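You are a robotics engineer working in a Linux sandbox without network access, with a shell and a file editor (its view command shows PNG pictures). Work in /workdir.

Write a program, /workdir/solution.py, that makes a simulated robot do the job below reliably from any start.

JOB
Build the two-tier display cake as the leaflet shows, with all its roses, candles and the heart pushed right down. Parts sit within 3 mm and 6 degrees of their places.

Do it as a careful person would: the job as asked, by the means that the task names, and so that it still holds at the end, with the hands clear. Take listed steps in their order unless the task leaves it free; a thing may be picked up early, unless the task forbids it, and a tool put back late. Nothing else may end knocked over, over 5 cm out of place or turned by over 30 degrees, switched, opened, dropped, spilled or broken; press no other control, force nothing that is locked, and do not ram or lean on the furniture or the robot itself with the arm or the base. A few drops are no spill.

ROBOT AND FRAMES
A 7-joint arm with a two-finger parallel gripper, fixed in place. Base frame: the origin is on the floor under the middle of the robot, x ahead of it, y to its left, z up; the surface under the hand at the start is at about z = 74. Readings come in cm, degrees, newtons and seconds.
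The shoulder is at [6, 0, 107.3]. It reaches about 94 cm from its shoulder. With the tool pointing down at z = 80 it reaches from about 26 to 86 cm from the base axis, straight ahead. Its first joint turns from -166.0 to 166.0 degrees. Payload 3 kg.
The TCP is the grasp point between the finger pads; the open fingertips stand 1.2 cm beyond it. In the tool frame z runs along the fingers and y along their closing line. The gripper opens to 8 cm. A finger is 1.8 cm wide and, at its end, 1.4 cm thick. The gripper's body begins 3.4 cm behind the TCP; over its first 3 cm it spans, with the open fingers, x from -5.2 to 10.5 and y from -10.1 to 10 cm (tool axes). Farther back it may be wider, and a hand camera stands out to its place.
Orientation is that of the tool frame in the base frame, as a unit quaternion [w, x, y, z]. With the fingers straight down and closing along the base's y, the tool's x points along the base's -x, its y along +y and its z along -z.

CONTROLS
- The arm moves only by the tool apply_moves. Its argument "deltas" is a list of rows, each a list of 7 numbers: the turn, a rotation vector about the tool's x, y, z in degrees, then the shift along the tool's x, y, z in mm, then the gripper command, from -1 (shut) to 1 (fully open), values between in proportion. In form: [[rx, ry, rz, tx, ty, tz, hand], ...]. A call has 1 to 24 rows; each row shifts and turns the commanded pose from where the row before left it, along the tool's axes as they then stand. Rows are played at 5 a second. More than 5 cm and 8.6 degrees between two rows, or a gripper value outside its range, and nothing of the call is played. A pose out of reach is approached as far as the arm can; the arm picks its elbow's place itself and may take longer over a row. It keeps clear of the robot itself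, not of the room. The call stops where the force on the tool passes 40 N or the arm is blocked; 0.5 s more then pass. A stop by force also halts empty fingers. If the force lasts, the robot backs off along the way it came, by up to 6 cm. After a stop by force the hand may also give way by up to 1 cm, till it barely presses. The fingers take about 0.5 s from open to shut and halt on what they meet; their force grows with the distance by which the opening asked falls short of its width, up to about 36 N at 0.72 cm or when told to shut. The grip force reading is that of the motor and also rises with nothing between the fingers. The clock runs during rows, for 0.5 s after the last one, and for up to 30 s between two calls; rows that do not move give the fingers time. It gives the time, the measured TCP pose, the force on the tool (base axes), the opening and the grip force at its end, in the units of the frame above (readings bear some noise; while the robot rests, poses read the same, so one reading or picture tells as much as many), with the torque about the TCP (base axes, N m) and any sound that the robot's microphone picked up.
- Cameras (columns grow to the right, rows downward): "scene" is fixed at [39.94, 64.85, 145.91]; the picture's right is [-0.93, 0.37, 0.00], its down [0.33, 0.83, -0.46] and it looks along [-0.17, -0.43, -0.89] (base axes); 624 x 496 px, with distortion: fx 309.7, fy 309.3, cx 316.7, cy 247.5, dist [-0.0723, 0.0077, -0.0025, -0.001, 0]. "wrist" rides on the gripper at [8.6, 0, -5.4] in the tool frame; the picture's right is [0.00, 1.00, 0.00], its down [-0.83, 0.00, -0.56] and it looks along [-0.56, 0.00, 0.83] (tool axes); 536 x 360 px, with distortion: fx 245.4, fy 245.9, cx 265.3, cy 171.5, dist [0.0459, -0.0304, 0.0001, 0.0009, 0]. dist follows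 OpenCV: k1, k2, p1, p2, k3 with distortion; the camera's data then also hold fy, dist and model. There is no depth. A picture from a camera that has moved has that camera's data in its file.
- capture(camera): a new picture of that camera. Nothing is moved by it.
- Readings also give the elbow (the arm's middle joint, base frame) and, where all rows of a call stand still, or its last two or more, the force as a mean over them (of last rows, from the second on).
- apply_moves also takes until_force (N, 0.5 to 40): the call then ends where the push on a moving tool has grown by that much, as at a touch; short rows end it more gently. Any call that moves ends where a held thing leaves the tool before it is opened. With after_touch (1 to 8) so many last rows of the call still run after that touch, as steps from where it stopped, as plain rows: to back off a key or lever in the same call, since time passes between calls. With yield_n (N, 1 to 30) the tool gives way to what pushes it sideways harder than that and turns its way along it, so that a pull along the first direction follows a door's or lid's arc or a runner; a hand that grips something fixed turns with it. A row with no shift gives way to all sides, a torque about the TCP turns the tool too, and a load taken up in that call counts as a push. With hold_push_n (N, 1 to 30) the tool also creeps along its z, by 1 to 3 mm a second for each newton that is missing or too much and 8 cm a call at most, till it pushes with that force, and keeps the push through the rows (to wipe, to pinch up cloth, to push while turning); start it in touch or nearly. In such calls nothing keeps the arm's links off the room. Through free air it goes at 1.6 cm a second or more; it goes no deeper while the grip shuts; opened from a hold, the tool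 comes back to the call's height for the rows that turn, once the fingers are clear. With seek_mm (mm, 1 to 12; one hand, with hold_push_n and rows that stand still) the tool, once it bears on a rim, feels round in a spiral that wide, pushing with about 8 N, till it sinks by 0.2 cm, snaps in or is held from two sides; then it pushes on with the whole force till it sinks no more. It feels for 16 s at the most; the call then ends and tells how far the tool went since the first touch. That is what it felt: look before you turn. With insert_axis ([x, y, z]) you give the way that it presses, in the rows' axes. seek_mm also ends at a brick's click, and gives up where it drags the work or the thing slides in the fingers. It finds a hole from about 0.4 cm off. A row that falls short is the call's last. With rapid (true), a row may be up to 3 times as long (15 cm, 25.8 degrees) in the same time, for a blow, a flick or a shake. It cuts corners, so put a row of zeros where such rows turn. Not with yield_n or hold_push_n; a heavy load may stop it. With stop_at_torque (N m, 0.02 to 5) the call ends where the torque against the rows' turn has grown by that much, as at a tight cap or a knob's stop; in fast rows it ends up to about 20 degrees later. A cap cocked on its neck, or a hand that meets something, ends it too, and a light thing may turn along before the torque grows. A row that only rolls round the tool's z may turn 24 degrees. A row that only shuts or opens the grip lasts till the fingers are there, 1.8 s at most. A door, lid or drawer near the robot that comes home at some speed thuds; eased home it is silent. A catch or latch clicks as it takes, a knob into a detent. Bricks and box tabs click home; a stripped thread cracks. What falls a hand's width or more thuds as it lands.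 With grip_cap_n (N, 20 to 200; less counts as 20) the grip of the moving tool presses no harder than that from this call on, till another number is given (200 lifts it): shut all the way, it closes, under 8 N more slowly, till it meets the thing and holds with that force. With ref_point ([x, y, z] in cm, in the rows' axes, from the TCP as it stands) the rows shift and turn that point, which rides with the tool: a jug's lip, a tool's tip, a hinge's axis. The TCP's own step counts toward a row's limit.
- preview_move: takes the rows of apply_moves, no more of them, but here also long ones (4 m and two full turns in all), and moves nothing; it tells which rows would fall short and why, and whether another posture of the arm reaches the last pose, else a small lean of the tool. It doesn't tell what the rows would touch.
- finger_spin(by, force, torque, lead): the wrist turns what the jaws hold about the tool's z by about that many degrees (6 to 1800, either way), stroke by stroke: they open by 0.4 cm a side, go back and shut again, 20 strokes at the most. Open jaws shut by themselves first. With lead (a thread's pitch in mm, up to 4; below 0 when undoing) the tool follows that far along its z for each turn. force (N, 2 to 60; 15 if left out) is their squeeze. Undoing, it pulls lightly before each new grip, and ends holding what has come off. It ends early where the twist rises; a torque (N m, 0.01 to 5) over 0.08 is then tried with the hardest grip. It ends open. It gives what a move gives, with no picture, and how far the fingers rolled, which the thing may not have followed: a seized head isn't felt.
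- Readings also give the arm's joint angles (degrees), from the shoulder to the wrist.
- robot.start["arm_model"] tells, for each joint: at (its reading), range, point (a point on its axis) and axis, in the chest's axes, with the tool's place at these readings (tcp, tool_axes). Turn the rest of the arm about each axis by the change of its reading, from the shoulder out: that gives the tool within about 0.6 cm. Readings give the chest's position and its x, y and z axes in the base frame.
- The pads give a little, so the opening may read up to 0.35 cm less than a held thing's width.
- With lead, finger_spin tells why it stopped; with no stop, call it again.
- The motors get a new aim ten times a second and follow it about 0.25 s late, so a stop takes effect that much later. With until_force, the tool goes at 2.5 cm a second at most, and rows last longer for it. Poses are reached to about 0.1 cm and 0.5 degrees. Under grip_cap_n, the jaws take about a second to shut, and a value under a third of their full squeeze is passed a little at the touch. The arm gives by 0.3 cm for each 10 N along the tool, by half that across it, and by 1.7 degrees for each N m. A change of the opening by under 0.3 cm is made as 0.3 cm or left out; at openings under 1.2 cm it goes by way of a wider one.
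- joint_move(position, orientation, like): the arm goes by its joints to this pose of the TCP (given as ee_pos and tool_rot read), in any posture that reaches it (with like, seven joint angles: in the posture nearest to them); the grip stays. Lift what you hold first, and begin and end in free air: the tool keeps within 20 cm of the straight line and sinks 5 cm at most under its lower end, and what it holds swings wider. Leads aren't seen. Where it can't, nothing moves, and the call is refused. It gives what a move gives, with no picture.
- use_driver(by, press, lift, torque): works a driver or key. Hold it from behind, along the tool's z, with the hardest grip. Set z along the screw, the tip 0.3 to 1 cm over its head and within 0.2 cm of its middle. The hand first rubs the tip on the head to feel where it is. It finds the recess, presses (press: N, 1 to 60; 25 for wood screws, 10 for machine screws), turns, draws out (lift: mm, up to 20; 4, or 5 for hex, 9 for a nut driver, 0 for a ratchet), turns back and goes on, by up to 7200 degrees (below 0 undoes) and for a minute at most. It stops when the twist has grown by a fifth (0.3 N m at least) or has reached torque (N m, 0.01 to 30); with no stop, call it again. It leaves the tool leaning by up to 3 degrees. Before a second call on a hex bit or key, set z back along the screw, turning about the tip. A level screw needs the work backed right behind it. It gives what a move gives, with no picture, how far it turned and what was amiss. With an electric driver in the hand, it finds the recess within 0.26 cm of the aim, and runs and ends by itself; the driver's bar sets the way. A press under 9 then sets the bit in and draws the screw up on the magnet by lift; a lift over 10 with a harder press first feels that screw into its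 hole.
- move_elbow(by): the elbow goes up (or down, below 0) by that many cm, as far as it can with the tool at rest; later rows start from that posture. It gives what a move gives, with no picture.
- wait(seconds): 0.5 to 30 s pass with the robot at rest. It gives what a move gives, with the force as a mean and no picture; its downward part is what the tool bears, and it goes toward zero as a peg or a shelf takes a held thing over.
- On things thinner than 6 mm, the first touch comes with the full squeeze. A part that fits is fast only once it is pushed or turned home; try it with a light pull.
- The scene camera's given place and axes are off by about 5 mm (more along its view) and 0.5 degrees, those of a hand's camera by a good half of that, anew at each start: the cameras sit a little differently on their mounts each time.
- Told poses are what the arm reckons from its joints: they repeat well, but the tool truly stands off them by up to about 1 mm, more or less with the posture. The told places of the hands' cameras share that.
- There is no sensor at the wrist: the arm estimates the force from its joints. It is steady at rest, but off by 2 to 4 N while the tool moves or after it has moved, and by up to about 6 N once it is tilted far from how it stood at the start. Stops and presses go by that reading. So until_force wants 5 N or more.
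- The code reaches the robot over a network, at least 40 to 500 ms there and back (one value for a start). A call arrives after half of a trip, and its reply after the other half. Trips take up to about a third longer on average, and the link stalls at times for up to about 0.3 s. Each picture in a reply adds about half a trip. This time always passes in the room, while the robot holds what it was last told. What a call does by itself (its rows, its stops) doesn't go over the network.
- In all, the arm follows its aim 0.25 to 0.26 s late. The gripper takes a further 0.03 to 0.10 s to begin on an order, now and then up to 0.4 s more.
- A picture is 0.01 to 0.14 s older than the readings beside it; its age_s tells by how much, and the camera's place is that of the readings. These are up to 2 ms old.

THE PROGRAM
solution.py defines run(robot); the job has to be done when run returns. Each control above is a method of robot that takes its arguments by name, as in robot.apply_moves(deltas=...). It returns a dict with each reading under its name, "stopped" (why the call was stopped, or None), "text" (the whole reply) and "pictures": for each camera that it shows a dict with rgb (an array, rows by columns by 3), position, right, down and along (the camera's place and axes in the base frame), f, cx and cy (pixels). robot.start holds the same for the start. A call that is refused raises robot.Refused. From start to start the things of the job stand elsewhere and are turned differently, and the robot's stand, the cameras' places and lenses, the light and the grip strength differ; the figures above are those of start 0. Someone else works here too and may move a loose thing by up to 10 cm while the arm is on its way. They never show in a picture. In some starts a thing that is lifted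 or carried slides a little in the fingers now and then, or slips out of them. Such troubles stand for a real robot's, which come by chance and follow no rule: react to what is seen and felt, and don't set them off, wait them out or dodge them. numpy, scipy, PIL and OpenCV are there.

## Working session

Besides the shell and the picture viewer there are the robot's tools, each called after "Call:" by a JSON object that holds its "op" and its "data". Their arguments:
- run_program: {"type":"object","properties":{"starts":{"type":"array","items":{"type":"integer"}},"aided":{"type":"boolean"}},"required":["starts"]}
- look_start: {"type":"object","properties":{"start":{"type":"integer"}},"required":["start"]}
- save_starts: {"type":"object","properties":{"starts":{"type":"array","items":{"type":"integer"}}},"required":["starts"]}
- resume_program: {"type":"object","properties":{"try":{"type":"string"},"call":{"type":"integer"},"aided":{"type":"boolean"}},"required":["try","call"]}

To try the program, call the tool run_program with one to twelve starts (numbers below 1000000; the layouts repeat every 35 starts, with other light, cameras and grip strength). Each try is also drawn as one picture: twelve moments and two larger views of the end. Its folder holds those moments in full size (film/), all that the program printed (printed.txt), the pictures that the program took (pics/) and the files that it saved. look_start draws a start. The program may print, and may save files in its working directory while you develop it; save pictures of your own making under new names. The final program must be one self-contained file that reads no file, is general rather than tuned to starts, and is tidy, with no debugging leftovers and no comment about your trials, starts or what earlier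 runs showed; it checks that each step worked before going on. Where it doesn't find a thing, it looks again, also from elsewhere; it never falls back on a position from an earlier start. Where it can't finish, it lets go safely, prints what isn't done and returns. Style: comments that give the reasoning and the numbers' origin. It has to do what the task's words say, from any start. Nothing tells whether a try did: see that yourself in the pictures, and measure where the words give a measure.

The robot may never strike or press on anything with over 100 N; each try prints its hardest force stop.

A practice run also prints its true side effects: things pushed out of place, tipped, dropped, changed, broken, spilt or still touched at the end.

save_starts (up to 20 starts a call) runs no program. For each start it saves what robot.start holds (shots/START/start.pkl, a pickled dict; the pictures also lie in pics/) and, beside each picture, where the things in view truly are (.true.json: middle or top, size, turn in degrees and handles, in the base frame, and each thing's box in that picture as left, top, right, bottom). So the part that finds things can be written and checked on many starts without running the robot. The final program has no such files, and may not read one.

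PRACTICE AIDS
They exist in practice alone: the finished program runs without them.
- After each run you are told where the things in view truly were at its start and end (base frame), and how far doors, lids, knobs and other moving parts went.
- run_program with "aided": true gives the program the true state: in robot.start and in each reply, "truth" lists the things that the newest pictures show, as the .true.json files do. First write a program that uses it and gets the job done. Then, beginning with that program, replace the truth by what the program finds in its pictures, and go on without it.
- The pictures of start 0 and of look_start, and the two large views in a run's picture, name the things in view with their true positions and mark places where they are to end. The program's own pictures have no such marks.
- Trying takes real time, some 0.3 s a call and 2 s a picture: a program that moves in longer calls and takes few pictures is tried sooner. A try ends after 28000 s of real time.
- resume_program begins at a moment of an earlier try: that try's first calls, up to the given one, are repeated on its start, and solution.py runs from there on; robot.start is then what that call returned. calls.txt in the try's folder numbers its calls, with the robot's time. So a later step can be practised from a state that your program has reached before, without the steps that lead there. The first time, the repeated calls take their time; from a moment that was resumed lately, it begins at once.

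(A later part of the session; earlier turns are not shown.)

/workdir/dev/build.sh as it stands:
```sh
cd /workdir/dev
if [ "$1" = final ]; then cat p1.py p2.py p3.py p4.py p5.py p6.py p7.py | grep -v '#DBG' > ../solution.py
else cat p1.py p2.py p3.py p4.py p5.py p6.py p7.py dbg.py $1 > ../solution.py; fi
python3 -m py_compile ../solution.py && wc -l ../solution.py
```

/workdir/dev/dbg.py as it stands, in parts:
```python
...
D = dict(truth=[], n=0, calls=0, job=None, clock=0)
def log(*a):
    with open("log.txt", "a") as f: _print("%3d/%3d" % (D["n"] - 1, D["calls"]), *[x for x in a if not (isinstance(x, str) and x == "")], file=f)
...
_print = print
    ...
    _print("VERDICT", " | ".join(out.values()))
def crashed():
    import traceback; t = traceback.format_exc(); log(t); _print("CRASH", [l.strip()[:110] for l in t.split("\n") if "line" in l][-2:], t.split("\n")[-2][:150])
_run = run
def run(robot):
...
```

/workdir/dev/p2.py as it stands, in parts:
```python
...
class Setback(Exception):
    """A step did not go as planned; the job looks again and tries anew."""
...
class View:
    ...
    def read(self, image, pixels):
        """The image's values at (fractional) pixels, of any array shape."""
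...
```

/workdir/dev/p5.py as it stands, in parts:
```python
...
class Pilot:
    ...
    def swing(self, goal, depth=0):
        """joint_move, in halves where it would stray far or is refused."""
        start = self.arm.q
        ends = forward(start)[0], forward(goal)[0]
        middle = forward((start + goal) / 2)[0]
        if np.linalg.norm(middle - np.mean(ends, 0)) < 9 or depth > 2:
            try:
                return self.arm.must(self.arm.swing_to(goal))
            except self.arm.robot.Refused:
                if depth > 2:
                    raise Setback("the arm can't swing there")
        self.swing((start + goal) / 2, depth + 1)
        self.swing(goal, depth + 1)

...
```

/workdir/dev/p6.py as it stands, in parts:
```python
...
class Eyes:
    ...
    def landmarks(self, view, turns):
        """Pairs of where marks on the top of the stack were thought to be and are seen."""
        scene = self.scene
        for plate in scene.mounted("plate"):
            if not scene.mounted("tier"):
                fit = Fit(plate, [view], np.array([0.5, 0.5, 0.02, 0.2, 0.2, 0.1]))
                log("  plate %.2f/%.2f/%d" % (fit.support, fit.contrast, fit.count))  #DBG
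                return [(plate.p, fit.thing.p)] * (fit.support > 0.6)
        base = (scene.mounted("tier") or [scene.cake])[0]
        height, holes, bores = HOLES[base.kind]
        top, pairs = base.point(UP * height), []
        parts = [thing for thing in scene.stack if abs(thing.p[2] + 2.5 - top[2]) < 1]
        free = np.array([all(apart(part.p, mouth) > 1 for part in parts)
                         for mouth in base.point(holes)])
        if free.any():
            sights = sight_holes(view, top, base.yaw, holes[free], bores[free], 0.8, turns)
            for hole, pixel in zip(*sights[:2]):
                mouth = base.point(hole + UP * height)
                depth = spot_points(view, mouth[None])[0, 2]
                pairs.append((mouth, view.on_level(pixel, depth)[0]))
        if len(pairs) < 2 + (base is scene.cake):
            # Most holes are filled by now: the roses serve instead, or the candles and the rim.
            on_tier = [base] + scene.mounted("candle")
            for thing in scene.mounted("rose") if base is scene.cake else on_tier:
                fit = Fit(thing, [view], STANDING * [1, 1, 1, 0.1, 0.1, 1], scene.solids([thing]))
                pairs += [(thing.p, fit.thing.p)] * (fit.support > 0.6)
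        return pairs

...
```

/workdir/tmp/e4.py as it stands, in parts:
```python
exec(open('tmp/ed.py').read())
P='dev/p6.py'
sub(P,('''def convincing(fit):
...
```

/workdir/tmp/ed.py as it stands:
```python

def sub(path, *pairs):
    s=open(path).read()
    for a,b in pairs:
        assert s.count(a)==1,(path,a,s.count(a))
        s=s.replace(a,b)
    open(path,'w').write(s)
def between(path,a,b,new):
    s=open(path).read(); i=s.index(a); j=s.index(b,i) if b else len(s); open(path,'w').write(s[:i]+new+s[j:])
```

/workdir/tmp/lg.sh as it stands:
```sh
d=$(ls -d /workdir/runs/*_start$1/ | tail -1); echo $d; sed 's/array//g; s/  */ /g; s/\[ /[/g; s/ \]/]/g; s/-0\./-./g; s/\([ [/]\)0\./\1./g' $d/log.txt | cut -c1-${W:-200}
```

Call:
{"op": "run_program", "data": {"starts": [79,80,81,82,83,84,85,86], "aided": true}}

```text
start 79: the program ran to its end; ended at 494 s after 263 calls; force stops 0; side effects: none; picture: runs/050_start79/film.png
truly, at the start (base frame, cm): cake pillar middle [39.8, 23.7, 75.1], turned -170.0 degrees; sugar rose middle [48.2, -24.4, 76.7], turned -98.0 degrees; cake pillar middle [31.7, 4.9, 75.1], turned -113.0 degrees; sugar rose middle [47.5, -29.6, 76.7], turned -98.0 degrees; cake pillar middle [41.7, 9.2, 75.1], turned 125.0 degrees; sugar rose middle [46.8, -34.7, 76.7], turned -98.0 degrees; cake pillar middle [78.1, 25.9, 75.1], turned 174.0 degrees; sugar rose middle [53.3, -25.1, 76.7], turned -98.0 degrees; separator plate middle [63.0, 29.7, 77.6], turned -80.0 degrees; top tier middle [69.7, 14.3, 76.7], turned -91.0 degrees; heart topper middle [71.2, -22.2, 74.6], turned 166.0 degrees; cake candle middle [52.7, -30.3, 78.9], turned -98.0 degrees; cake candle middle [52.0, -35.4, 78.9], turned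 -98.0 degrees; cake candle middle [58.5, -25.8, 78.9], turned -98.0 degrees; cake candle middle [57.8, -31.0, 78.9], turned -98.0 degrees; display cake middle [58.6, -3.0, 78.1], turned -90.0 degrees
truly, at the end (base frame, cm): cake pillar middle [63.0, -7.4, 83.9], turned -134.0 degrees; sugar rose middle [66.4, -3.0, 81.9], turned -139.0 degrees; cake pillar middle [62.9, 1.4, 83.9], turned -52.0 degrees; sugar rose middle [50.8, -3.0, 81.9], turned 42.0 degrees; cake pillar middle [37.6, -15.0, 75.1], turned -114.0 degrees; sugar rose middle [58.5, 4.8, 81.9], turned -129.0 degrees; cake pillar middle [78.1, 25.9, 75.1], turned 174.0 degrees; sugar rose middle [58.6, -10.9, 81.9], turned 123.0 degrees; separator plate middle [63.0, 29.7, 77.6], turned -80.0 degrees; top tier middle [69.7, 14.3, 76.7], turned -91.0 degrees; heart topper middle [71.2, -22.2, 74.6], turned 166.0 degrees; cake candle middle [52.6, -30.3, 78.9], turned -98.0 degrees; cake candle middle [51.9, -35.4, 78.9], turned -98.0 degrees; cake candle middle [58.5, -25.8, 78.9], turned -98.0 degrees; cake candle middle [57.8, -31.0, 78.9], turned -98.0 degrees; display cake middle [58.6, -3.0, 78.1], turned -90.0 degrees
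nce by non-int of type 'numpy.bool'
CRASH ['File "solution.py", line 1749, in locate_stack', 'File "solution.py", line 1734, in landmarks'] TypeError: can't multiply sequence by non-int of type 'numpy.bool'
CRASH ['File "solution.py", line 1749, in locate_stack', 'File "solution.py", line 1734, in landmarks'] TypeError: can't multiply sequence by non-int of type 'numpy.bool'
CRASH ['File "solution.py", line 1749, in locate_stack', 'File "solution.py", line 1734, in landmarks'] TypeError: can't multiply sequence by non-int of type 'numpy.bool'
CRASH ['File "solution.py", line 1749, in locate_stack', 'File "solution.py", line 1734, in landmarks'] TypeError: can't multiply sequence by non-int of type 'numpy.bool'
CRASH ['File "solution.py", line 1749, in locate_stack', 'File "solution.py", line 1734, in landmarks'] TypeError: can't multiply sequence by non-int of type 'numpy.bool'
CRASH ['File "solution.py", line 1749, in locate_stack', 'File "solution.py", line 1734, in landmarks'] TypeError: can't multiply sequence by non-int of type 'numpy.bool'
CRASH ['File "solution.py", line 1749, in locate_stack', 'File "solution.py", line 1734, in landmarks'] TypeError: can't multiply sequence by non-int of type 'numpy.bool'
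CRASH ['File "solution.py", line 1749, in locate_stack', 'File "solution.py", line 1734, in landmarks'] TypeError: can't multiply sequence by non-int of type 'numpy.bool'
CRASH ['File "solution.py", line 1749, in locate_stack', 'File "solution.py", line 1734, in landmarks'] TypeError: can't multiply sequence by non-int of type 'numpy.bool'
CRASH ['File "solution.py", line 1749, in locate_stack', 'File "solution.py", line 1734, in landmarks'] TypeError: can't multiply sequence by non-int of type 'numpy.bool'
CRASH ['File "solution.py", line 1749, in locate_stack', 'File "solution.py", line 1734, in landmarks'] TypeError: can't multiply sequence by non-int of type 'numpy.bool'
CRASH ['File "solution.py", line 1749, in locate_stack', 'File "solution.py", line 1734, in landmarks'] TypeError: can't multiply sequence by non-int of type 'numpy.bool'
CRASH ['File "solution.py", line 1749, in locate_stack', 'File "solution.py", line 1734, in landmarks'] TypeError: can't multiply sequence by non-int of type 'numpy.bool'
Not in place: 2 of 4 pillar, 1 of 1 plate, 1 of 1 tier, 1 of 1 heart, 4 of 4 candle. | 39x can't multiply sequence by non-int of ty
VERDICT ro4 0.07 t0 | pi4 30.13 t90 | pl1 34.56 t0 y10 | ti1 24.70 t0 y-1 | he1 31.05 t93 y76 | ca4 34.29 t0

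start 80: the program ran to its end; ended at 522 s after 254 calls; force stops 0; side effects: none; picture: runs/050_start80/film.png
truly, at the start (base frame, cm): cake pillar middle [44.3, -5.6, 75.1], turned -120.0 degrees; sugar rose middle [69.5, -32.9, 76.7], turned -120.0 degrees; cake pillar middle [43.4, 11.4, 75.1], turned -180.0 degrees; sugar rose middle [67.0, -37.5, 76.7], turned -120.0 degrees; cake pillar middle [35.4, 14.5, 75.1], turned 117.0 degrees; sugar rose middle [64.4, -42.0, 76.7], turned -120.0 degrees; cake pillar middle [61.3, 4.7, 75.1], turned -18.0 degrees; sugar rose middle [74.0, -35.5, 76.7], turned -120.0 degrees; separator plate middle [68.6, 19.5, 77.6], turned -70.0 degrees; top tier middle [75.3, 3.8, 76.7], turned -90.0 degrees; heart topper middle [42.9, -25.3, 74.6], turned -56.0 degrees; cake candle middle [71.5, -40.0, 78.9], turned -120.0 degrees; cake candle middle [68.9, -44.5, 78.9], turned -120.0 degrees; cake candle middle [78.6, -38.1, 78.9], turned -120.0 degrees; cake candle middle [76.0, -42.6, 78.9], turned -120.0 degrees; pillar block middle [54.6, 11.5, 75.5], turned -90.0 degrees
truly, at the end (base frame, cm): cake pillar middle [49.2, -37.9, 75.1], turned -132.0 degrees; sugar rose middle [71.4, -13.0, 81.9], turned 32.0 degrees; cake pillar middle [67.9, -8.7, 83.9], turned -41.0 degrees; sugar rose middle [63.5, -20.8, 81.9], turned -69.0 degrees; cake pillar middle [67.9, -17.4, 83.9], turned -159.0 degrees; sugar rose middle [63.6, -5.1, 81.9], turned 91.0 degrees; cake pillar middle [61.3, 4.7, 75.1], turned -18.0 degrees; sugar rose middle [55.7, -12.9, 81.9], turned -69.0 degrees; separator plate middle [68.6, 19.5, 77.6], turned -70.0 degrees; top tier middle [75.3, 3.8, 76.7], turned -90.0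 degrees; heart topper middle [42.9, -25.3, 74.6], turned -56.0 degrees; cake candle middle [71.5, -40.0, 78.9], turned -120.0 degrees; cake candle middle [68.9, -44.5, 78.9], turned -120.0 degrees; cake candle middle [78.6, -38.1, 78.9], turned -120.0 degrees; cake candle middle [76.0, -42.6, 78.9], turned -120.0 degrees; display cake middle [63.6, -13.0, 78.1], turned -90.0 degrees
ence by non-int of type 'numpy.bool'
CRASH ['File "solution.py", line 1749, in locate_stack', 'File "solution.py", line 1734, in landmarks'] TypeError: can't multiply sequence by non-int of type 'numpy.bool'
CRASH ['File "solution.py", line 1749, in locate_stack', 'File "solution.py", line 1734, in landmarks'] TypeError: can't multiply sequence by non-int of type 'numpy.bool'
CRASH ['File "solution.py", line 1749, in locate_stack', 'File "solution.py", line 1734, in landmarks'] TypeError: can't multiply sequence by non-int of type 'numpy.bool'
CRASH ['File "solution.py", line 1749, in locate_stack', 'File "solution.py", line 1734, in landmarks'] TypeError: can't multiply sequence by non-int of type 'numpy.bool'
CRASH ['File "solution.py", line 1749, in locate_stack', 'File "solution.py", line 1734, in landmarks'] TypeError: can't multiply sequence by non-int of type 'numpy.bool'
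CRASH ['File "solution.py", line 1749, in locate_stack', 'File "solution.py", line 1734, in landmarks'] TypeError: can't multiply sequence by non-int of type 'numpy.bool'
CRASH ['File "solution.py", line 1749, in locate_stack', 'File "solution.py", line 1734, in landmarks'] TypeError: can't multiply sequence by non-int of type 'numpy.bool'
CRASH ['File "solution.py", line 1749, in locate_stack', 'File "solution.py", line 1734, in landmarks'] TypeError: can't multiply sequence by non-int of type 'numpy.bool'
CRASH ['File "solution.py", line 1749, in locate_stack', 'File "solution.py", line 1734, in landmarks'] TypeError: can't multiply sequence by non-int of type 'numpy.bool'
CRASH ['File "solution.py", line 1749, in locate_stack', 'File "solution.py", line 1734, in landmarks'] TypeError: can't multiply sequence by non-int of type 'numpy.bool'
CRASH ['File "solution.py", line 1749, in locate_stack', 'File "solution.py", line 1734, in landmarks'] TypeError: can't multiply sequence by non-int of type 'numpy.bool'
CRASH ['File "solution.py", line 1749, in locate_stack', 'File "solution.py", line 1734, in landmarks'] TypeError: can't multiply sequence by non-int of type 'numpy.bool'
CRASH ['File "solution.py", line 1749, in locate_stack', 'File "solution.py", line 1734, in landmarks'] TypeError: can't multiply sequence by non-int of type 'numpy.bool'
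Not in place: 2 of 4 pillar, 1 of 1 plate, 1 of 1 tier, 1 of 1 heart, 4 of 4 candle. | 39x can't multiply sequence by non-int of ty
VERDICT ro4 0.07 t0 | pi4 24.47 t90 | pl1 34.41 t0 y20 | ti1 24.62 t0 y0 | he1 31.86 t93 y34 | ca4 33.40 t0

start 81: the program ran to its end; ended at 430 s after 225 calls; force stops 0; side effects: none; picture: runs/050_start81/film.png
truly, at the start (base frame, cm): cake pillar middle [45.4, 25.0, 75.1], turned 93.0 degrees; sugar rose middle [65.2, -12.3, 76.7], turned -102.0 degrees; cake pillar middle [46.1, 40.0, 75.1], turned 64.0 degrees; sugar rose middle [64.1, -17.4, 76.7], turned -102.0 degrees; cake pillar middle [40.6, 1.3, 75.1], turned 127.0 degrees; sugar rose middle [63.1, -22.5, 76.7], turned -102.0 degrees; cake pillar middle [44.3, 12.9, 75.1], turned -98.0 degrees; sugar rose middle [70.3, -13.3, 76.7], turned -102.0 degrees; separator plate middle [68.8, 42.9, 77.6], turned -48.0 degrees; top tier middle [72.5, 24.8, 76.7], turned -101.0 degrees; heart topper middle [38.5, -5.3, 74.6], turned -89.0 degrees; cake candle middle [69.2, -18.4, 78.9], turned -102.0 degrees; cake candle middle [68.1, -23.5, 78.9], turned -102.0 degrees; cake candle middle [75.3, -14.4, 78.9], turned -102.0 degrees; cake candle middle [74.3, -19.5, 78.9], turned -102.0 degrees; display cake middle [63.6, 7.0, 78.1], turned -90.0 degrees
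truly, at the end (base frame, cm): cake pillar middle [45.4, 25.0, 75.1], turned 93.0 degrees; sugar rose middle [71.5, 7.0, 81.9], turned 129.0 degrees; cake pillar middle [46.1, 40.0, 75.1], turned 64.0 degrees; sugar rose middle [55.9, 6.9, 81.9], turned 28.0 degrees; cake pillar middle [68.1, 2.6, 83.9], turned -133.0 degrees; sugar rose middle [63.6, 14.8, 81.9], turned 60.0 degrees; cake pillar middle [48.9, -18.3, 75.1], turned -143.0 degrees; sugar rose middle [63.7, -0.8, 81.9], turned 129.0 degrees; separator plate middle [68.8, 42.9, 77.6], turned -48.0 degrees; top tier middle [72.5, 24.8, 76.7], turned -101.0 degrees; heart topper middle [38.5, -5.3, 74.6], turned -89.0 degrees; cake candle middle [69.2, -18.4, 78.9], turned -102.0 degrees; cake candle middle [68.2, -23.5, 78.9], turned -102.0 degrees; cake candle middle [75.3, -14.4, 78.9], turned -102.0 degrees; cake candle middle [74.3, -19.5, 78.9], turned -102.0 degrees; display cake middle [63.7, 7.0, 78.1], turned -90.0 degrees
nce by non-int of type 'numpy.bool'
CRASH ['File "solution.py", line 1749, in locate_stack', 'File "solution.py", line 1734, in landmarks'] TypeError: can't multiply sequence by non-int of type 'numpy.bool'
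CRASH ['File "solution.py", line 1749, in locate_stack', 'File "solution.py", line 1734, in landmarks'] TypeError: can't multiply sequence by non-int of type 'numpy.bool'
CRASH ['File "solution.py", line 1749, in locate_stack', 'File "solution.py", line 1734, in landmarks'] TypeError: can't multiply sequence by non-int of type 'numpy.bool'
CRASH ['File "solution.py", line 1749, in locate_stack', 'File "solution.py", line 1734, in landmarks'] TypeError: can't multiply sequence by non-int of type 'numpy.bool'
CRASH ['File "solution.py", line 1749, in locate_stack', 'File "solution.py", line 1734, in landmarks'] TypeError: can't multiply sequence by non-int of type 'numpy.bool'
CRASH ['File "solution.py", line 1749, in locate_stack', 'File "solution.py", line 1734, in landmarks'] TypeError: can't multiply sequence by non-int of type 'numpy.bool'
CRASH ['File "solution.py", line 1749, in locate_stack', 'File "solution.py", line 1734, in landmarks'] TypeError: can't multiply sequence by non-int of type 'numpy.bool'
CRASH ['File "solution.py", line 1749, in locate_stack', 'File "solution.py", line 1734, in landmarks'] TypeError: can't multiply sequence by non-int of type 'numpy.bool'
CRASH ['File "solution.py", line 1749, in locate_stack', 'File "solution.py", line 1734, in landmarks'] TypeError: can't multiply sequence by non-int of type 'numpy.bool'
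CRASH ['File "solution.py", line 1749, in locate_stack', 'File "solution.py", line 1734, in landmarks'] TypeError: can't multiply sequence by non-int of type 'numpy.bool'
CRASH ['File "solution.py", line 1749, in locate_stack', 'File "solution.py", line 1734, in landmarks'] TypeError: can't multiply sequence by non-int of type 'numpy.bool'
CRASH ['File "solution.py", line 1749, in locate_stack', 'File "solution.py", line 1734, in landmarks'] TypeError: can't multiply sequence by non-int of type 'numpy.bool'
CRASH ['File "solution.py", line 1749, in locate_stack', 'File "solution.py", line 1734, in landmarks'] TypeError: can't multiply sequence by non-int of type 'numpy.bool'
Not in place: 3 of 4 pillar, 1 of 1 plate, 1 of 1 tier, 1 of 1 heart, 4 of 4 candle. | 41x can't multiply sequence by non-int of ty
VERDICT ro4 0.04 t0 | pi4 32.74 t90 | pl1 37.69 t0 y42 | ti1 24.12 t0 y-11 | he1 34.95 t93 y1 | ca4 32.45 t0

start 82: the program ran to its end; ended at 429 s after 262 calls; force stops 0; side effects: none; picture: runs/050_start82/film.png
truly, at the start (base frame, cm): cake pillar middle [26.9, 46.6, 75.1], turned -154.0 degrees; sugar rose middle [59.4, 18.1, 76.7], turned -33.0 degrees; cake pillar middle [34.8, 38.8, 75.1], turned 160.0 degrees; sugar rose middle [63.7, 15.2, 76.7], turned -33.0 degrees; cake pillar middle [43.1, 55.9, 75.1], turned 61.0 degrees; sugar rose middle [68.1, 12.4, 76.7], turned -33.0 degrees; cake pillar middle [13.5, 48.1, 75.1], turned 23.0 degrees; sugar rose middle [62.2, 22.4, 76.7], turned -33.0 degrees; separator plate middle [42.4, 74.8, 77.6], turned -38.0 degrees; top tier middle [50.6, 63.0, 76.7], turned -45.0 degrees; heart topper middle [87.8, 28.0, 74.6], turned -110.0 degrees; cake candle middle [66.6, 19.6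, 78.9], turned -33.0 degrees; cake candle middle [70.9, 16.8, 78.9], turned -33.0 degrees; cake candle middle [65.0, 26.8, 78.9], turned -33.0 degrees; cake candle middle [69.4, 24.0, 78.9], turned -33.0 degrees; pillar block middle [30.5, 53.8, 75.5], turned -45.0 degrees
truly, at the end (base frame, cm): cake pillar middle [39.7, 17.6, 75.1], turned -32.0 degrees; sugar rose middle [59.7, 48.4, 81.9], turned -89.0 degrees; cake pillar middle [34.8, 38.8, 75.1], turned 160.0 degrees; sugar rose middle [59.7, 37.4, 81.9], turned 171.0 degrees; cake pillar middle [43.1, 55.9, 75.1], turned 61.0 degrees; sugar rose middle [48.7, 48.4, 81.9], turned 62.0 degrees; cake pillar middle [60.4, 42.8, 83.9], turned 50.0 degrees; sugar rose middle [48.6, 37.3, 81.9], turned -7.0 degrees; separator plate middle [42.4, 74.8, 77.6], turned -38.0 degrees; top tier middle [50.6, 63.0, 76.7], turned -45.0 degrees; heart topper middle [87.8, 28.0, 74.6], turned -110.0 degrees; cake candle middle [66.5, 19.6, 78.9], turned -33.0 degrees; cake candle middle [70.9, 16.8, 78.9], turned -33.0 degrees; cake candle middle [65.0, 26.8, 78.9], turned -33.0 degrees; cake candle middle [69.4, 24.0, 78.9], turned -33.0 degrees; display cake middle [54.2, 42.8, 78.1], turned -45.0 degrees
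 1749, in locate_stack', 'File "solution.py", line 1734, in landmarks'] TypeError: can't multiply sequence by non-int of type 'numpy.bool'
CRASH ['File "solution.py", line 1749, in locate_stack', 'File "solution.py", line 1734, in landmarks'] TypeError: can't multiply sequence by non-int of type 'numpy.bool'
CRASH ['File "solution.py", line 1749, in locate_stack', 'File "solution.py", line 1734, in landmarks'] TypeError: can't multiply sequence by non-int of type 'numpy.bool'
CRASH ['File "solution.py", line 1749, in locate_stack', 'File "solution.py", line 1734, in landmarks'] TypeError: can't multiply sequence by non-int of type 'numpy.bool'
CRASH ['File "solution.py", line 1749, in locate_stack', 'File "solution.py", line 1734, in landmarks'] TypeError: can't multiply sequence by non-int of type 'numpy.bool'
CRASH ['File "solution.py", line 1749, in locate_stack', 'File "solution.py", line 1734, in landmarks'] TypeError: can't multiply sequence by non-int of type 'numpy.bool'
CRASH ['File "solution.py", line 1749, in locate_stack', 'File "solution.py", line 1734, in landmarks'] TypeError: can't multiply sequence by non-int of type 'numpy.bool'
CRASH ['File "solution.py", line 1749, in locate_stack', 'File "solution.py", line 1734, in landmarks'] TypeError: can't multiply sequence by non-int of type 'numpy.bool'
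CRASH ['File "solution.py", line 1749, in locate_stack', 'File "solution.py", line 1734, in landmarks'] TypeError: can't multiply sequence by non-int of type 'numpy.bool'
CRASH ['File "solution.py", line 1749, in locate_stack', 'File "solution.py", line 1734, in landmarks'] TypeError: can't multiply sequence by non-int of type 'numpy.bool'
CRASH ['File "solution.py", line 1749, in locate_stack', 'File "solution.py", line 1734, in landmarks'] TypeError: can't multiply sequence by non-int of type 'numpy.bool'
CRASH ['File "solution.py", line 1749, in locate_stack', 'File "solution.py", line 1734, in landmarks'] TypeError: can't multiply sequence by non-int of type 'numpy.bool'
CRASH ['File "solution.py", line 1749, in locate_stack', 'File "solution.py", line 1734, in landmarks'] TypeError: can't multiply sequence by non-int of type 'numpy.bool'
Not in place: 3 of 4 pillar, 1 of 1 plate, 1 of 1 tier, 1 of 1 heart, 4 of 4 candle. | 1x the pillar is not where it was. | 1x the arm can't swing there. | 37x can't multiply sequence by non-int of ty
VERDICT ro4 0.08 t0 | pi4 25.49 t90 | pl1 35.55 t0 y7 | ti1 24.60 t0 y0 | he1 42.28 t93 y-65 | ca4 32.44 t0

start 83: the program ran to its end; ended at 625 s after 326 calls; force stops 0; side effects: none; picture: runs/050_start83/film.png
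truly, at the start (base frame, cm): cake pillar middle [41.6, 5.7, 75.1], turned -170.0 degrees; sugar rose middle [51.0, -30.8, 76.7], turned -81.0 degrees; cake pillar middle [41.0, 17.6, 75.1], turned -11.0 degrees; sugar rose middle [51.8, -35.9, 76.7], turned -81.0 degrees; cake pillar middle [64.7, 5.0, 75.1], turned -176.0 degrees; sugar rose middle [68.2, -48.0, 76.1], turned -177.0 degrees; cake pillar middle [44.2, -17.5, 75.1], turned -65.0 degrees; sugar rose middle [56.1, -29.9, 76.7], turned -81.0 degrees; separator plate middle [68.9, 19.4, 77.6], turned -80.0 degrees; top tier middle [75.3, 3.8, 76.7], turned -90.0 degrees; heart topper middle [76.7, -40.9, 74.6], turned -91.0 degrees; cake candle middle [56.9, -35.1, 78.9], turned -81.0 degrees; cake candle middle [57.7, -40.2, 78.9], turned -81.0 degrees; cake candle middle [61.2, -29.1, 78.9], turned -81.0 degrees; cake candle middle [62.1, -34.2, 78.9], turned -81.0 degrees
truly, at the end (base frame, cm): cake pillar middle [40.6, -19.4, 75.1], turned 31.0 degrees; sugar rose middle [71.4, -13.0, 81.9], turned 39.0 degrees; cake pillar middle [41.0, 17.6, 75.1], turned -11.0 degrees; sugar rose middle [63.6, -20.7, 81.9], turned 119.0 degrees; cake pillar middle [64.7, 5.0, 75.1], turned -176.0 degrees; sugar rose middle [55.8, -13.0, 81.9], turned 72.0 degrees; cake pillar middle [68.0, -17.4, 83.9], turned -151.0 degrees; sugar rose middle [63.6, -5.2, 81.9], turned 90.0 degrees; separator plate middle [68.9, 19.4, 77.6], turned -80.0 degrees; top tier middle [75.3, 3.8, 76.7], turned -90.0 degrees; heart topper middle [76.7, -40.9, 74.6], turned -91.0 degrees; cake candle middle [56.9, -35.0, 78.9], turned -81.0 degrees; cake candle middle [57.7, -40.2, 78.9], turned -81.0 degrees; cake candle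 middle [61.3, -29.1, 78.9], turned -81.0 degrees; cake candle middle [62.1, -34.2, 78.9], turned -81.0 degrees; display cake middle [63.6, -13.0, 78.1], turned -90.0 degrees
ine 1749, in locate_stack', 'File "solution.py", line 1734, in landmarks'] TypeError: can't multiply sequence by non-int of type 'numpy.bool'
CRASH ['File "solution.py", line 1749, in locate_stack', 'File "solution.py", line 1734, in landmarks'] TypeError: can't multiply sequence by non-int of type 'numpy.bool'
CRASH ['File "solution.py", line 1749, in locate_stack', 'File "solution.py", line 1734, in landmarks'] TypeError: can't multiply sequence by non-int of type 'numpy.bool'
CRASH ['File "solution.py", line 1749, in locate_stack', 'File "solution.py", line 1734, in landmarks'] TypeError: can't multiply sequence by non-int of type 'numpy.bool'
CRASH ['File "solution.py", line 1749, in locate_stack', 'File "solution.py", line 1734, in landmarks'] TypeError: can't multiply sequence by non-int of type 'numpy.bool'
CRASH ['File "solution.py", line 1749, in locate_stack', 'File "solution.py", line 1734, in landmarks'] TypeError: can't multiply sequence by non-int of type 'numpy.bool'
CRASH ['File "solution.py", line 1749, in locate_stack', 'File "solution.py", line 1734, in landmarks'] TypeError: can't multiply sequence by non-int of type 'numpy.bool'
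CRASH ['File "solution.py", line 1749, in locate_stack', 'File "solution.py", line 1734, in landmarks'] TypeError: can't multiply sequence by non-int of type 'numpy.bool'
CRASH ['File "solution.py", line 1749, in locate_stack', 'File "solution.py", line 1734, in landmarks'] TypeError: can't multiply sequence by non-int of type 'numpy.bool'
CRASH ['File "solution.py", line 1749, in locate_stack', 'File "solution.py", line 1734, in landmarks'] TypeError: can't multiply sequence by non-int of type 'numpy.bool'
CRASH ['File "solution.py", line 1749, in locate_stack', 'File "solution.py", line 1734, in landmarks'] TypeError: can't multiply sequence by non-int of type 'numpy.bool'
CRASH ['File "solution.py", line 1749, in locate_stack', 'File "solution.py", line 1734, in landmarks'] TypeError: can't multiply sequence by non-int of type 'numpy.bool'
CRASH ['File "solution.py", line 1749, in locate_stack', 'File "solution.py", line 1734, in landmarks'] TypeError: can't multiply sequence by non-int of type 'numpy.bool'
Not in place: 3 of 4 pillar, 1 of 1 plate, 1 of 1 tier, 1 of 1 heart, 4 of 4 candle. | 1x the bar has been moved. | 1x the pillar is not where it was. | 37x can't multiply sequence by non-int of ty
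VERDICT ro4 0.09 t0 | pi4 33.09 t90 | pl1 34.36 t0 y10 | ti1 24.59 t0 y0 | he1 37.25 t93 y-1 | ca4 29.79 t0

start 84: the program ran to its end; ended at 464 s after 275 calls; force stops 0; side effects: none; picture: runs/050_start84/film.png
truly, at the start (base frame, cm): cake pillar middle [38.4, 58.8, 75.1], turned 73.0 degrees; sugar rose middle [55.0, 17.2, 76.7], turned -10.0 degrees; cake pillar middle [18.2, 44.2, 75.1], turned 51.0 degrees; sugar rose middle [60.1, 16.4, 76.7], turned -10.0 degrees; cake pillar middle [17.2, 54.2, 75.1], turned -143.0 degrees; sugar rose middle [65.2, 15.5, 76.7], turned -10.0 degrees; cake pillar middle [30.6, 39.0, 75.1], turned -34.0 degrees; sugar rose middle [55.8, 22.4, 76.7], turned -10.0 degrees; separator plate middle [36.8, 79.6, 77.6], turned -56.0 degrees; top tier middle [47.0, 66.5, 76.7], turned -45.0 degrees; heart topper middle [78.9, 30.3, 74.6], turned 2.0 degrees; cake candle middle [61.0, 21.5, 78.9], turned -10.0 degrees; cake candle middle [66.1, 20.6, 78.9], turned -10.0 degrees; cake candle middle [56.7, 27.5, 78.9], turned -10.0 degrees; cake candle middle [61.9, 26.6, 78.9], turned -10.0 degrees; pillar block middle [26.9, 57.3, 75.5], turned -45.0 degrees
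truly, at the end (base frame, cm): cake pillar middle [38.4, 58.8, 75.1], turned 73.0 degrees; sugar rose middle [56.2, 51.9, 81.9], turned 95.0 degrees; cake pillar middle [56.9, 46.4, 83.9], turned 115.0 degrees; sugar rose middle [45.1, 51.9, 81.9], turned -173.0 degrees; cake pillar middle [25.8, 31.7, 75.1], turned -2.0 degrees; sugar rose middle [45.1, 40.8, 81.9], turned 74.0 degrees; cake pillar middle [50.7, 52.5, 83.9], turned 35.0 degrees; sugar rose middle [56.1, 40.8, 81.9], turned -176.0 degrees; separator plate middle [36.8, 79.6, 77.6], turned -56.0 degrees; top tier middle [47.0, 66.5, 76.7], turned -45.0 degrees; heart topper middle [78.9, 30.3, 74.6], turned 2.0 degrees; cake candle middle [61.0, 21.5, 78.9], turned -10.0 degrees; cake candle middle [66.1, 20.6, 78.9], turned -10.0 degrees; cake candle middle [56.7, 27.5, 78.9], turned -10.0 degrees; cake candle middle [61.9, 26.6, 78.9], turned -10.0 degrees; display cake middle [50.6, 46.4, 78.1], turned -45.0 degrees
RASH ['File "solution.py", line 1749, in locate_stack', 'File "solution.py", line 1734, in landmarks'] TypeError: can't multiply sequence by non-int of type 'numpy.bool'
CRASH ['File "solution.py", line 1749, in locate_stack', 'File "solution.py", line 1734, in landmarks'] TypeError: can't multiply sequence by non-int of type 'numpy.bool'
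CRASH ['File "solution.py", line 1749, in locate_stack', 'File "solution.py", line 1734, in landmarks'] TypeError: can't multiply sequence by non-int of type 'numpy.bool'
CRASH ['File "solution.py", line 1749, in locate_stack', 'File "solution.py", line 1734, in landmarks'] TypeError: can't multiply sequence by non-int of type 'numpy.bool'
CRASH ['File "solution.py", line 1749, in locate_stack', 'File "solution.py", line 1734, in landmarks'] TypeError: can't multiply sequence by non-int of type 'numpy.bool'
CRASH ['File "solution.py", line 1749, in locate_stack', 'File "solution.py", line 1734, in landmarks'] TypeError: can't multiply sequence by non-int of type 'numpy.bool'
CRASH ['File "solution.py", line 1749, in locate_stack', 'File "solution.py", line 1734, in landmarks'] TypeError: can't multiply sequence by non-int of type 'numpy.bool'
CRASH ['File "solution.py", line 1749, in locate_stack', 'File "solution.py", line 1734, in landmarks'] TypeError: can't multiply sequence by non-int of type 'numpy.bool'
CRASH ['File "solution.py", line 1749, in locate_stack', 'File "solution.py", line 1734, in landmarks'] TypeError: can't multiply sequence by non-int of type 'numpy.bool'
CRASH ['File "solution.py", line 1749, in locate_stack', 'File "solution.py", line 1734, in landmarks'] TypeError: can't multiply sequence by non-int of type 'numpy.bool'
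CRASH ['File "solution.py", line 1749, in locate_stack', 'File "solution.py", line 1734, in landmarks'] TypeError: can't multiply sequence by non-int of type 'numpy.bool'
CRASH ['File "solution.py", line 1749, in locate_stack', 'File "solution.py", line 1734, in landmarks'] TypeError: can't multiply sequence by non-int of type 'numpy.bool'
CRASH ['File "solution.py", line 1749, in locate_stack', 'File "solution.py", line 1734, in landmarks'] TypeError: can't multiply sequence by non-int of type 'numpy.bool'
Not in place: 2 of 4 pillar, 1 of 1 plate, 1 of 1 tier, 1 of 1 heart, 4 of 4 candle. | 1x the pillar is not where it was. | 37x can't multiply sequence by non-int of ty
VERDICT ro4 0.06 t0 | pi4 25.29 t90 | pl1 37.43 t0 y-11 | ti1 24.60 t0 y0 | he1 38.64 t93 y47 | ca4 31.60 t0

start 85: the program ran to its end; ended at 491 s after 273 calls; force stops 0; side effects: none; picture: runs/050_start85/film.png
truly, at the start (base frame, cm): cake pillar middle [5.9, 71.1, 75.1], turned -21.0 degrees; sugar rose middle [49.0, 26.5, 76.7], turned -31.0 degrees; cake pillar middle [8.2, 49.0, 75.1], turned 113.0 degrees; sugar rose middle [53.5, 23.8, 76.7], turned -31.0 degrees; cake pillar middle [16.5, 56.6, 75.1], turned 91.0 degrees; sugar rose middle [58.0, 21.1, 76.7], turned -31.0 degrees; cake pillar middle [55.6, 63.8, 75.1], turned 56.0 degrees; sugar rose middle [51.7, 30.9, 76.7], turned -31.0 degrees; separator plate middle [21.8, 81.8, 77.6], turned -42.0 degrees; top tier middle [39.3, 75.7, 76.7], turned -33.0 degrees; heart topper middle [65.8, 50.4, 74.6], turned -178.0 degrees; cake candle middle [56.2, 28.2, 78.9], turned -31.0 degrees; cake candle middle [60.6, 25.5, 78.9], turned -31.0 degrees; cake candle middle [54.4, 35.4, 78.9], turned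 -31.0 degrees; cake candle middle [58.9, 32.7, 78.9], turned -31.0 degrees; display cake middle [43.6, 53.5, 78.1], turned -45.0 degrees
truly, at the end (base frame, cm): cake pillar middle [43.6, 59.7, 83.9], turned 46.0 degrees; sugar rose middle [49.1, 59.0, 81.9], turned -27.0 degrees; cake pillar middle [49.8, 53.4, 83.9], turned -104.0 degrees; sugar rose middle [49.1, 48.0, 81.9], turned 175.0 degrees; cake pillar middle [17.9, 39.0, 75.1], turned 12.0 degrees; sugar rose middle [38.1, 47.9, 81.9], turned -16.0 degrees; cake pillar middle [55.6, 63.8, 75.1], turned 56.0 degrees; sugar rose middle [38.1, 59.0, 81.9], turned 16.0 degrees; separator plate middle [21.8, 81.8, 77.6], turned -42.0 degrees; top tier middle [39.3, 75.7, 76.7], turned -33.0 degrees; heart topper middle [65.8, 50.4, 74.6], turned -178.0 degrees; cake candle middle [56.2, 28.2, 78.9], turned -31.0 degrees; cake candle middle [60.6, 25.5, 78.9], turned -31.0 degrees; cake candle middle [54.4, 35.4, 78.9], turned -31.0 degrees; cake candle middle [58.9, 32.7, 78.9], turned -31.0 degrees; display cake middle [43.6, 53.5, 78.1], turned -45.0 degrees
ool'
CRASH ['File "solution.py", line 1749, in locate_stack', 'File "solution.py", line 1734, in landmarks'] TypeError: can't multiply sequence by non-int of type 'numpy.bool'
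CRASH ['File "solution.py", line 1749, in locate_stack', 'File "solution.py", line 1734, in landmarks'] TypeError: can't multiply sequence by non-int of type 'numpy.bool'
CRASH ['File "solution.py", line 1749, in locate_stack', 'File "solution.py", line 1734, in landmarks'] TypeError: can't multiply sequence by non-int of type 'numpy.bool'
CRASH ['File "solution.py", line 1749, in locate_stack', 'File "solution.py", line 1734, in landmarks'] TypeError: can't multiply sequence by non-int of type 'numpy.bool'
CRASH ['File "solution.py", line 1749, in locate_stack', 'File "solution.py", line 1734, in landmarks'] TypeError: can't multiply sequence by non-int of type 'numpy.bool'
CRASH ['File "solution.py", line 1749, in locate_stack', 'File "solution.py", line 1734, in landmarks'] TypeError: can't multiply sequence by non-int of type 'numpy.bool'
CRASH ['File "solution.py", line 1749, in locate_stack', 'File "solution.py", line 1734, in landmarks'] TypeError: can't multiply sequence by non-int of type 'numpy.bool'
CRASH ['File "solution.py", line 1749, in locate_stack', 'File "solution.py", line 1734, in landmarks'] TypeError: can't multiply sequence by non-int of type 'numpy.bool'
CRASH ['File "solution.py", line 1749, in locate_stack', 'File "solution.py", line 1734, in landmarks'] TypeError: can't multiply sequence by non-int of type 'numpy.bool'
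CRASH ['File "solution.py", line 1749, in locate_stack', 'File "solution.py", line 1734, in landmarks'] TypeError: can't multiply sequence by non-int of type 'numpy.bool'
CRASH ['File "solution.py", line 1749, in locate_stack', 'File "solution.py", line 1734, in landmarks'] TypeError: can't multiply sequence by non-int of type 'numpy.bool'
CRASH ['File "solution.py", line 1749, in locate_stack', 'File "solution.py", line 1734, in landmarks'] TypeError: can't multiply sequence by non-int of type 'numpy.bool'
CRASH ['File "solution.py", line 1749, in locate_stack', 'File "solution.py", line 1734, in landmarks'] TypeError: can't multiply sequence by non-int of type 'numpy.bool'
Not in place: 2 of 4 pillar, 1 of 1 plate, 1 of 1 tier, 1 of 1 heart, 4 of 4 candle. | 1x the arm can't swing there. | 37x can't multiply sequence by non-int of ty
VERDICT ro4 0.06 t0 | pi4 25.82 t90 | pl1 37.17 t0 y3 | ti1 26.44 t0 y12 | he1 30.65 t93 y47 | ca4 33.95 t0

start 86: the program ran to its end; ended at 508 s after 289 calls; force stops 0; side effects: none; picture: runs/050_start86/film.png
truly, at the start (base frame, cm): cake pillar middle [3.1, 64.4, 75.1], turned -3.0 degrees; sugar rose middle [49.7, 25.7, 76.7], turned -14.0 degrees; cake pillar middle [26.9, 73.5, 75.1], turned -6.0 degrees; sugar rose middle [54.7, 24.5, 76.7], turned -14.0 degrees; cake pillar middle [50.4, 68.2, 75.1], turned 156.0 degrees; sugar rose middle [59.8, 23.2, 76.7], turned -14.0 degrees; cake pillar middle [10.3, 60.9, 75.1], turned -34.0 degrees; sugar rose middle [51.0, 30.8, 76.7], turned -14.0 degrees; separator plate middle [24.0, 84.6, 77.6], turned -22.0 degrees; top tier middle [38.1, 72.9, 76.7], turned -46.0 degrees; heart topper middle [64.4, 47.8, 74.6], turned -83.0 degrees;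 cake candle middle [56.0, 29.5, 78.9], turned -14.0 degrees; cake candle middle [61.0, 28.3, 78.9], turned -14.0 degrees; cake candle middle [52.2, 35.8, 78.9], turned -14.0 degrees; cake candle middle [57.3, 34.6, 78.9], turned -14.0 degrees; pillar block middle [19.9, 64.4, 75.5], turned -45.0 degrees
truly, at the end (base frame, cm): cake pillar middle [43.6, 59.6, 83.9], turned 45.0 degrees; sugar rose middle [49.1, 59.0, 81.9], turned -9.0 degrees; cake pillar middle [18.6, 39.0, 75.1], turned -169.0 degrees; sugar rose middle [49.1, 47.9, 81.9], turned -180.0 degrees; cake pillar middle [50.4, 68.2, 75.1], turned 156.0 degrees; sugar rose middle [38.1, 59.0, 81.9], turned -139.0 degrees; cake pillar middle [49.8, 53.4, 83.9], turned -105.0 degrees; sugar rose middle [38.0, 48.0, 81.9], turned -177.0 degrees; separator plate middle [24.0, 84.6, 77.6], turned -22.0 degrees; top tier middle [38.1, 72.9, 76.7], turned -46.0 degrees; heart topper middle [64.4, 47.8, 74.6], turned -83.0 degrees; cake candle middle [56.0, 29.5, 78.9], turned -14.0 degrees; cake candle middle [61.0, 28.3, 78.9], turned -14.0 degrees; cake candle middle [52.2, 35.8, 78.9], turned -14.0 degrees; cake candle middle [57.3, 34.6, 78.9], turned -14.0 degrees; display cake middle [43.6, 53.5, 78.1], turned -45.0 degrees
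ce by non-int of type 'numpy.bool'
CRASH ['File "solution.py", line 1749, in locate_stack', 'File "solution.py", line 1734, in landmarks'] TypeError: can't multiply sequence by non-int of type 'numpy.bool'
CRASH ['File "solution.py", line 1749, in locate_stack', 'File "solution.py", line 1734, in landmarks'] TypeError: can't multiply sequence by non-int of type 'numpy.bool'
CRASH ['File "solution.py", line 1749, in locate_stack', 'File "solution.py", line 1734, in landmarks'] TypeError: can't multiply sequence by non-int of type 'numpy.bool'
CRASH ['File "solution.py", line 1749, in locate_stack', 'File "solution.py", line 1734, in landmarks'] TypeError: can't multiply sequence by non-int of type 'numpy.bool'
CRASH ['File "solution.py", line 1749, in locate_stack', 'File "solution.py", line 1734, in landmarks'] TypeError: can't multiply sequence by non-int of type 'numpy.bool'
CRASH ['File "solution.py", line 1749, in locate_stack', 'File "solution.py", line 1734, in landmarks'] TypeError: can't multiply sequence by non-int of type 'numpy.bool'
CRASH ['File "solution.py", line 1749, in locate_stack', 'File "solution.py", line 1734, in landmarks'] TypeError: can't multiply sequence by non-int of type 'numpy.bool'
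CRASH ['File "solution.py", line 1749, in locate_stack', 'File "solution.py", line 1734, in landmarks'] TypeError: can't multiply sequence by non-int of type 'numpy.bool'
CRASH ['File "solution.py", line 1749, in locate_stack', 'File "solution.py", line 1734, in landmarks'] TypeError: can't multiply sequence by non-int of type 'numpy.bool'
CRASH ['File "solution.py", line 1749, in locate_stack', 'File "solution.py", line 1734, in landmarks'] TypeError: can't multiply sequence by non-int of type 'numpy.bool'
CRASH ['File "solution.py", line 1749, in locate_stack', 'File "solution.py", line 1734, in landmarks'] TypeError: can't multiply sequence by non-int of type 'numpy.bool'
CRASH ['File "solution.py", line 1749, in locate_stack', 'File "solution.py", line 1734, in landmarks'] TypeError: can't multiply sequence by non-int of type 'numpy.bool'
CRASH ['File "solution.py", line 1749, in locate_stack', 'File "solution.py", line 1734, in landmarks'] TypeError: can't multiply sequence by non-int of type 'numpy.bool'
Not in place: 2 of 4 pillar, 1 of 1 plate, 1 of 1 tier, 1 of 1 heart, 4 of 4 candle. | 37x can't multiply sequence by non-int of ty
VERDICT ro4 0.05 t0 | pi4 25.29 t90 | pl1 38.17 t0 y23 | ti1 24.38 t0 y-1 | he1 30.04 t93 y-38 | ca4 32.21 t0
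```

```bash
cd /workdir && cat > tmp/e1.py <<'EOF'
exec(open('tmp/ed.py').read())
sub('dev/p6.py',
('''                return [(plate.p, fit.thing.p)] * (fit.support > 0.6)
''', '''                return [(plate.p, fit.thing.p)] if fit.support > 0.6 else []
'''),
('''                pairs += [(thing.p, fit.thing.p)] * (fit.support > 0.6)
''', '''                if fit.support > 0.6:
                    pairs.append((thing.p, fit.thing.p))
'''))
sub('dev/p5.py', ('''            except self.arm.robot.Refused:
''', '''            except self.arm.robot.Refused as refusal:
                log("    refused", depth, start, goal, str(refusal)[:300])  #DBG
'''), ('''raise Setback("the arm can't swing there")''', '''raise Setback("the arm can't swing there") from refusal'''))
sub('dev/dbg.py', ('''def crashed():
    import traceback; t = traceback.format_exc(); log(t); _print(''', '''def crashed():
    import traceback; t = traceback.format_exc(); log(t); D["cr"] = D.get("cr", 0) + 1
    if D["cr"] < 2: _print('''))
EOF
python3 tmp/e1.py && grep -n "\] \* (\|\] \* bool" dev/p?.py | cut -c1-140; bash dev/build.sh; for s in 82 85; do bash tmp/lg.sh $s | grep -B4 -A2 "can't swing" | cut -c1-160; done
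```

```text
dev/p4.py:143:        places = corners[ring][side] * (1 - share) + corners[np.roll(ring, -1)][side] * share
dev/p4.py:323:            score = score + shares[colour] * (within - around) * ramp(shown, 0.15, 0.8) \
dev/p7.py:77:            p = point - R[:, 2] * (1.2 - reach)
dev/p7.py:601:            p[2] = max(p[2] * bool(risers), TABLE + 0.1 - (points @ R[2]).min())
2711 ../solution.py
 34/147 fetch pillar [50. 2.51 50. .85]
 35/149 ends ['0.74', '0.26']
 35/149 confirm pillar 1.00/.69/130 [-. . -.] e[.12 .11 -.01] t90/90 y179.8
 35/149 pick cost .8 lean 50 tilt 40 camz .64
 35/157 SETBACK the arm can't swing there
 38/165 cake .83/.64/504 [.03 .04 -.]
 38/165 tier .96/.67
 34/154 fetch pillar [1.26 50. 4.19]
 35/157 ends ['0.81', '0.29']
 35/157 confirm pillar 1.00/.76/129 [-. -. -.] e[.11 .17 -.] t90/90 y-.0
 35/157 pick cost .6 lean 50 tilt 40 camz .64
 35/166 SETBACK the arm can't swing there
 38/174 cake .85/.68/511 [.06 .1 -.]
 38/174 tier 1.00/.76
```

Call:
{"op": "run_program", "data": {"starts": [82,85], "aided": true}}

```text
start 82: the program ran to its end; ended at 992 s after 582 calls; force stops 0; side effects: none; picture: runs/051_start82/film.png
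truly, at the start (base frame, cm): cake pillar middle [26.9, 46.6, 75.1], turned -154.0 degrees; sugar rose middle [59.4, 18.1, 76.7], turned -33.0 degrees; cake pillar middle [34.8, 38.8, 75.1], turned 160.0 degrees; sugar rose middle [63.7, 15.2, 76.7], turned -33.0 degrees; cake pillar middle [43.1, 55.9, 75.1], turned 61.0 degrees; sugar rose middle [68.1, 12.4, 76.7], turned -33.0 degrees; cake pillar middle [13.5, 48.1, 75.1], turned 23.0 degrees; sugar rose middle [62.2, 22.4, 76.7], turned -33.0 degrees; separator plate middle [42.4, 74.8, 77.6], turned -38.0 degrees; top tier middle [50.6, 63.0, 76.7], turned -45.0 degrees; heart topper middle [87.8, 28.0, 74.6], turned -110.0 degrees; cake candle middle [66.6, 19.6, 78.9], turned -33.0 degrees; cake candle middle [70.9, 16.8, 78.9], turned -33.0 degrees; cake candle middle [65.0, 26.8, 78.9], turned -33.0 degrees; cake candle middle [69.4, 24.0, 78.9], turned -33.0 degrees; pillar block middle [30.5, 53.8, 75.5], turned -45.0 degrees
truly, at the end (base frame, cm): cake pillar middle [54.1, 49.0, 83.9], turned 4.0 degrees; sugar rose middle [59.6, 48.3, 81.9], turned 151.0 degrees; cake pillar middle [54.2, 36.6, 83.9], turned -126.0 degrees; sugar rose middle [59.7, 37.4, 81.9], turned 171.0 degrees; cake pillar middle [48.0, 42.8, 83.9], turned 117.0 degrees; sugar rose middle [48.6, 48.4, 81.9], turned 42.0 degrees; sugar rose middle [48.6, 37.3, 81.9], turned -6.0 degrees; separator plate middle [54.2, 42.9, 87.8], turned -45.0 degrees; top tier middle [54.1, 42.9, 90.3], turned 135.0 degrees; heart topper middle [54.1, 42.9, 95.5], turned 134.0 degrees; cake candle middle [57.6, 42.9, 95.0], turned 120.0 degrees; cake candle middle [54.1, 46.3, 95.0], turned -11.0 degrees; cake candle middle [54.1,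 39.5, 95.0], turned -119.0 degrees; cake candle middle [50.7, 43.0, 95.0], turned 171.0 degrees; display cake middle [54.1, 42.8, 78.1], turned -45.0 degrees; pillar block middle [30.5, 53.8, 75.5], turned -45.0 degrees
The cake is built.
VERDICT ro4 0.08 t0 | pi3 0.07 t0 | pl1 0.09 t0 y-0 | ti1 0.10 t0 y-0 | he1 0.08 t0 y-1 | ca4 0.19 t0

start 85: the program ran to its end; ended at 1275 s after 642 calls; force stops 0; side effects: none; picture: runs/051_start85/film.png
truly, at the start (base frame, cm): cake pillar middle [5.9, 71.1, 75.1], turned -21.0 degrees; sugar rose middle [49.0, 26.5, 76.7], turned -31.0 degrees; cake pillar middle [8.2, 49.0, 75.1], turned 113.0 degrees; sugar rose middle [53.5, 23.8, 76.7], turned -31.0 degrees; cake pillar middle [16.5, 56.6, 75.1], turned 91.0 degrees; sugar rose middle [58.0, 21.1, 76.7], turned -31.0 degrees; cake pillar middle [55.6, 63.8, 75.1], turned 56.0 degrees; sugar rose middle [51.7, 30.9, 76.7], turned -31.0 degrees; separator plate middle [21.8, 81.8, 77.6], turned -42.0 degrees; top tier middle [39.3, 75.7, 76.7], turned -33.0 degrees; heart topper middle [65.8, 50.4, 74.6], turned -178.0 degrees; cake candle middle [56.2, 28.2, 78.9], turned -31.0 degrees; cake candle middle [60.6, 25.5, 78.9], turned -31.0 degrees; cake candle middle [54.4, 35.4, 78.9], turned -31.0 degrees; cake candle middle [58.9, 32.7, 78.9], turned -31.0 degrees; display cake middle [43.6, 53.5, 78.1], turned -45.0 degrees
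truly, at the end (base frame, cm): cake pillar middle [43.5, 59.7, 83.9], turned 29.0 degrees; sugar rose middle [49.1, 59.1, 81.9], turned 85.0 degrees; sugar rose middle [49.1, 48.0, 81.9], turned 175.0 degrees; cake pillar middle [43.6, 47.3, 83.9], turned -162.0 degrees; sugar rose middle [38.1, 48.0, 81.9], turned 154.0 degrees; cake pillar middle [37.4, 53.5, 83.9], turned 37.0 degrees; sugar rose middle [38.0, 58.9, 81.9], turned 14.0 degrees; separator plate middle [43.6, 53.6, 87.8], turned 135.0 degrees; top tier middle [43.6, 53.7, 90.3], turned 136.0 degrees; heart topper middle [43.6, 53.7, 95.5], turned 138.0 degrees; cake candle middle [43.5, 57.1, 95.0], turned -6.0 degrees; cake candle middle [40.2, 53.6, 95.0], turned -157.0 degrees; cake candle middle [47.0, 53.8, 95.0], turned -64.0 degrees; cake candle middle [43.7, 50.3, 95.0], turned 175.0 degrees; display cake middle [43.5, 53.5, 78.1], turned -45.0 degrees; pillar block middle [19.9, 64.4, 75.5], turned -45.0 degrees
The cake is built. | 1x the arm can't swing there.
VERDICT ro4 0.09 t0 | pi3 0.06 t0 | pl1 0.10 t0 y-0 | ti1 0.20 t0 y1 | he1 0.20 t0 y3 | ca4 0.28 t0
```

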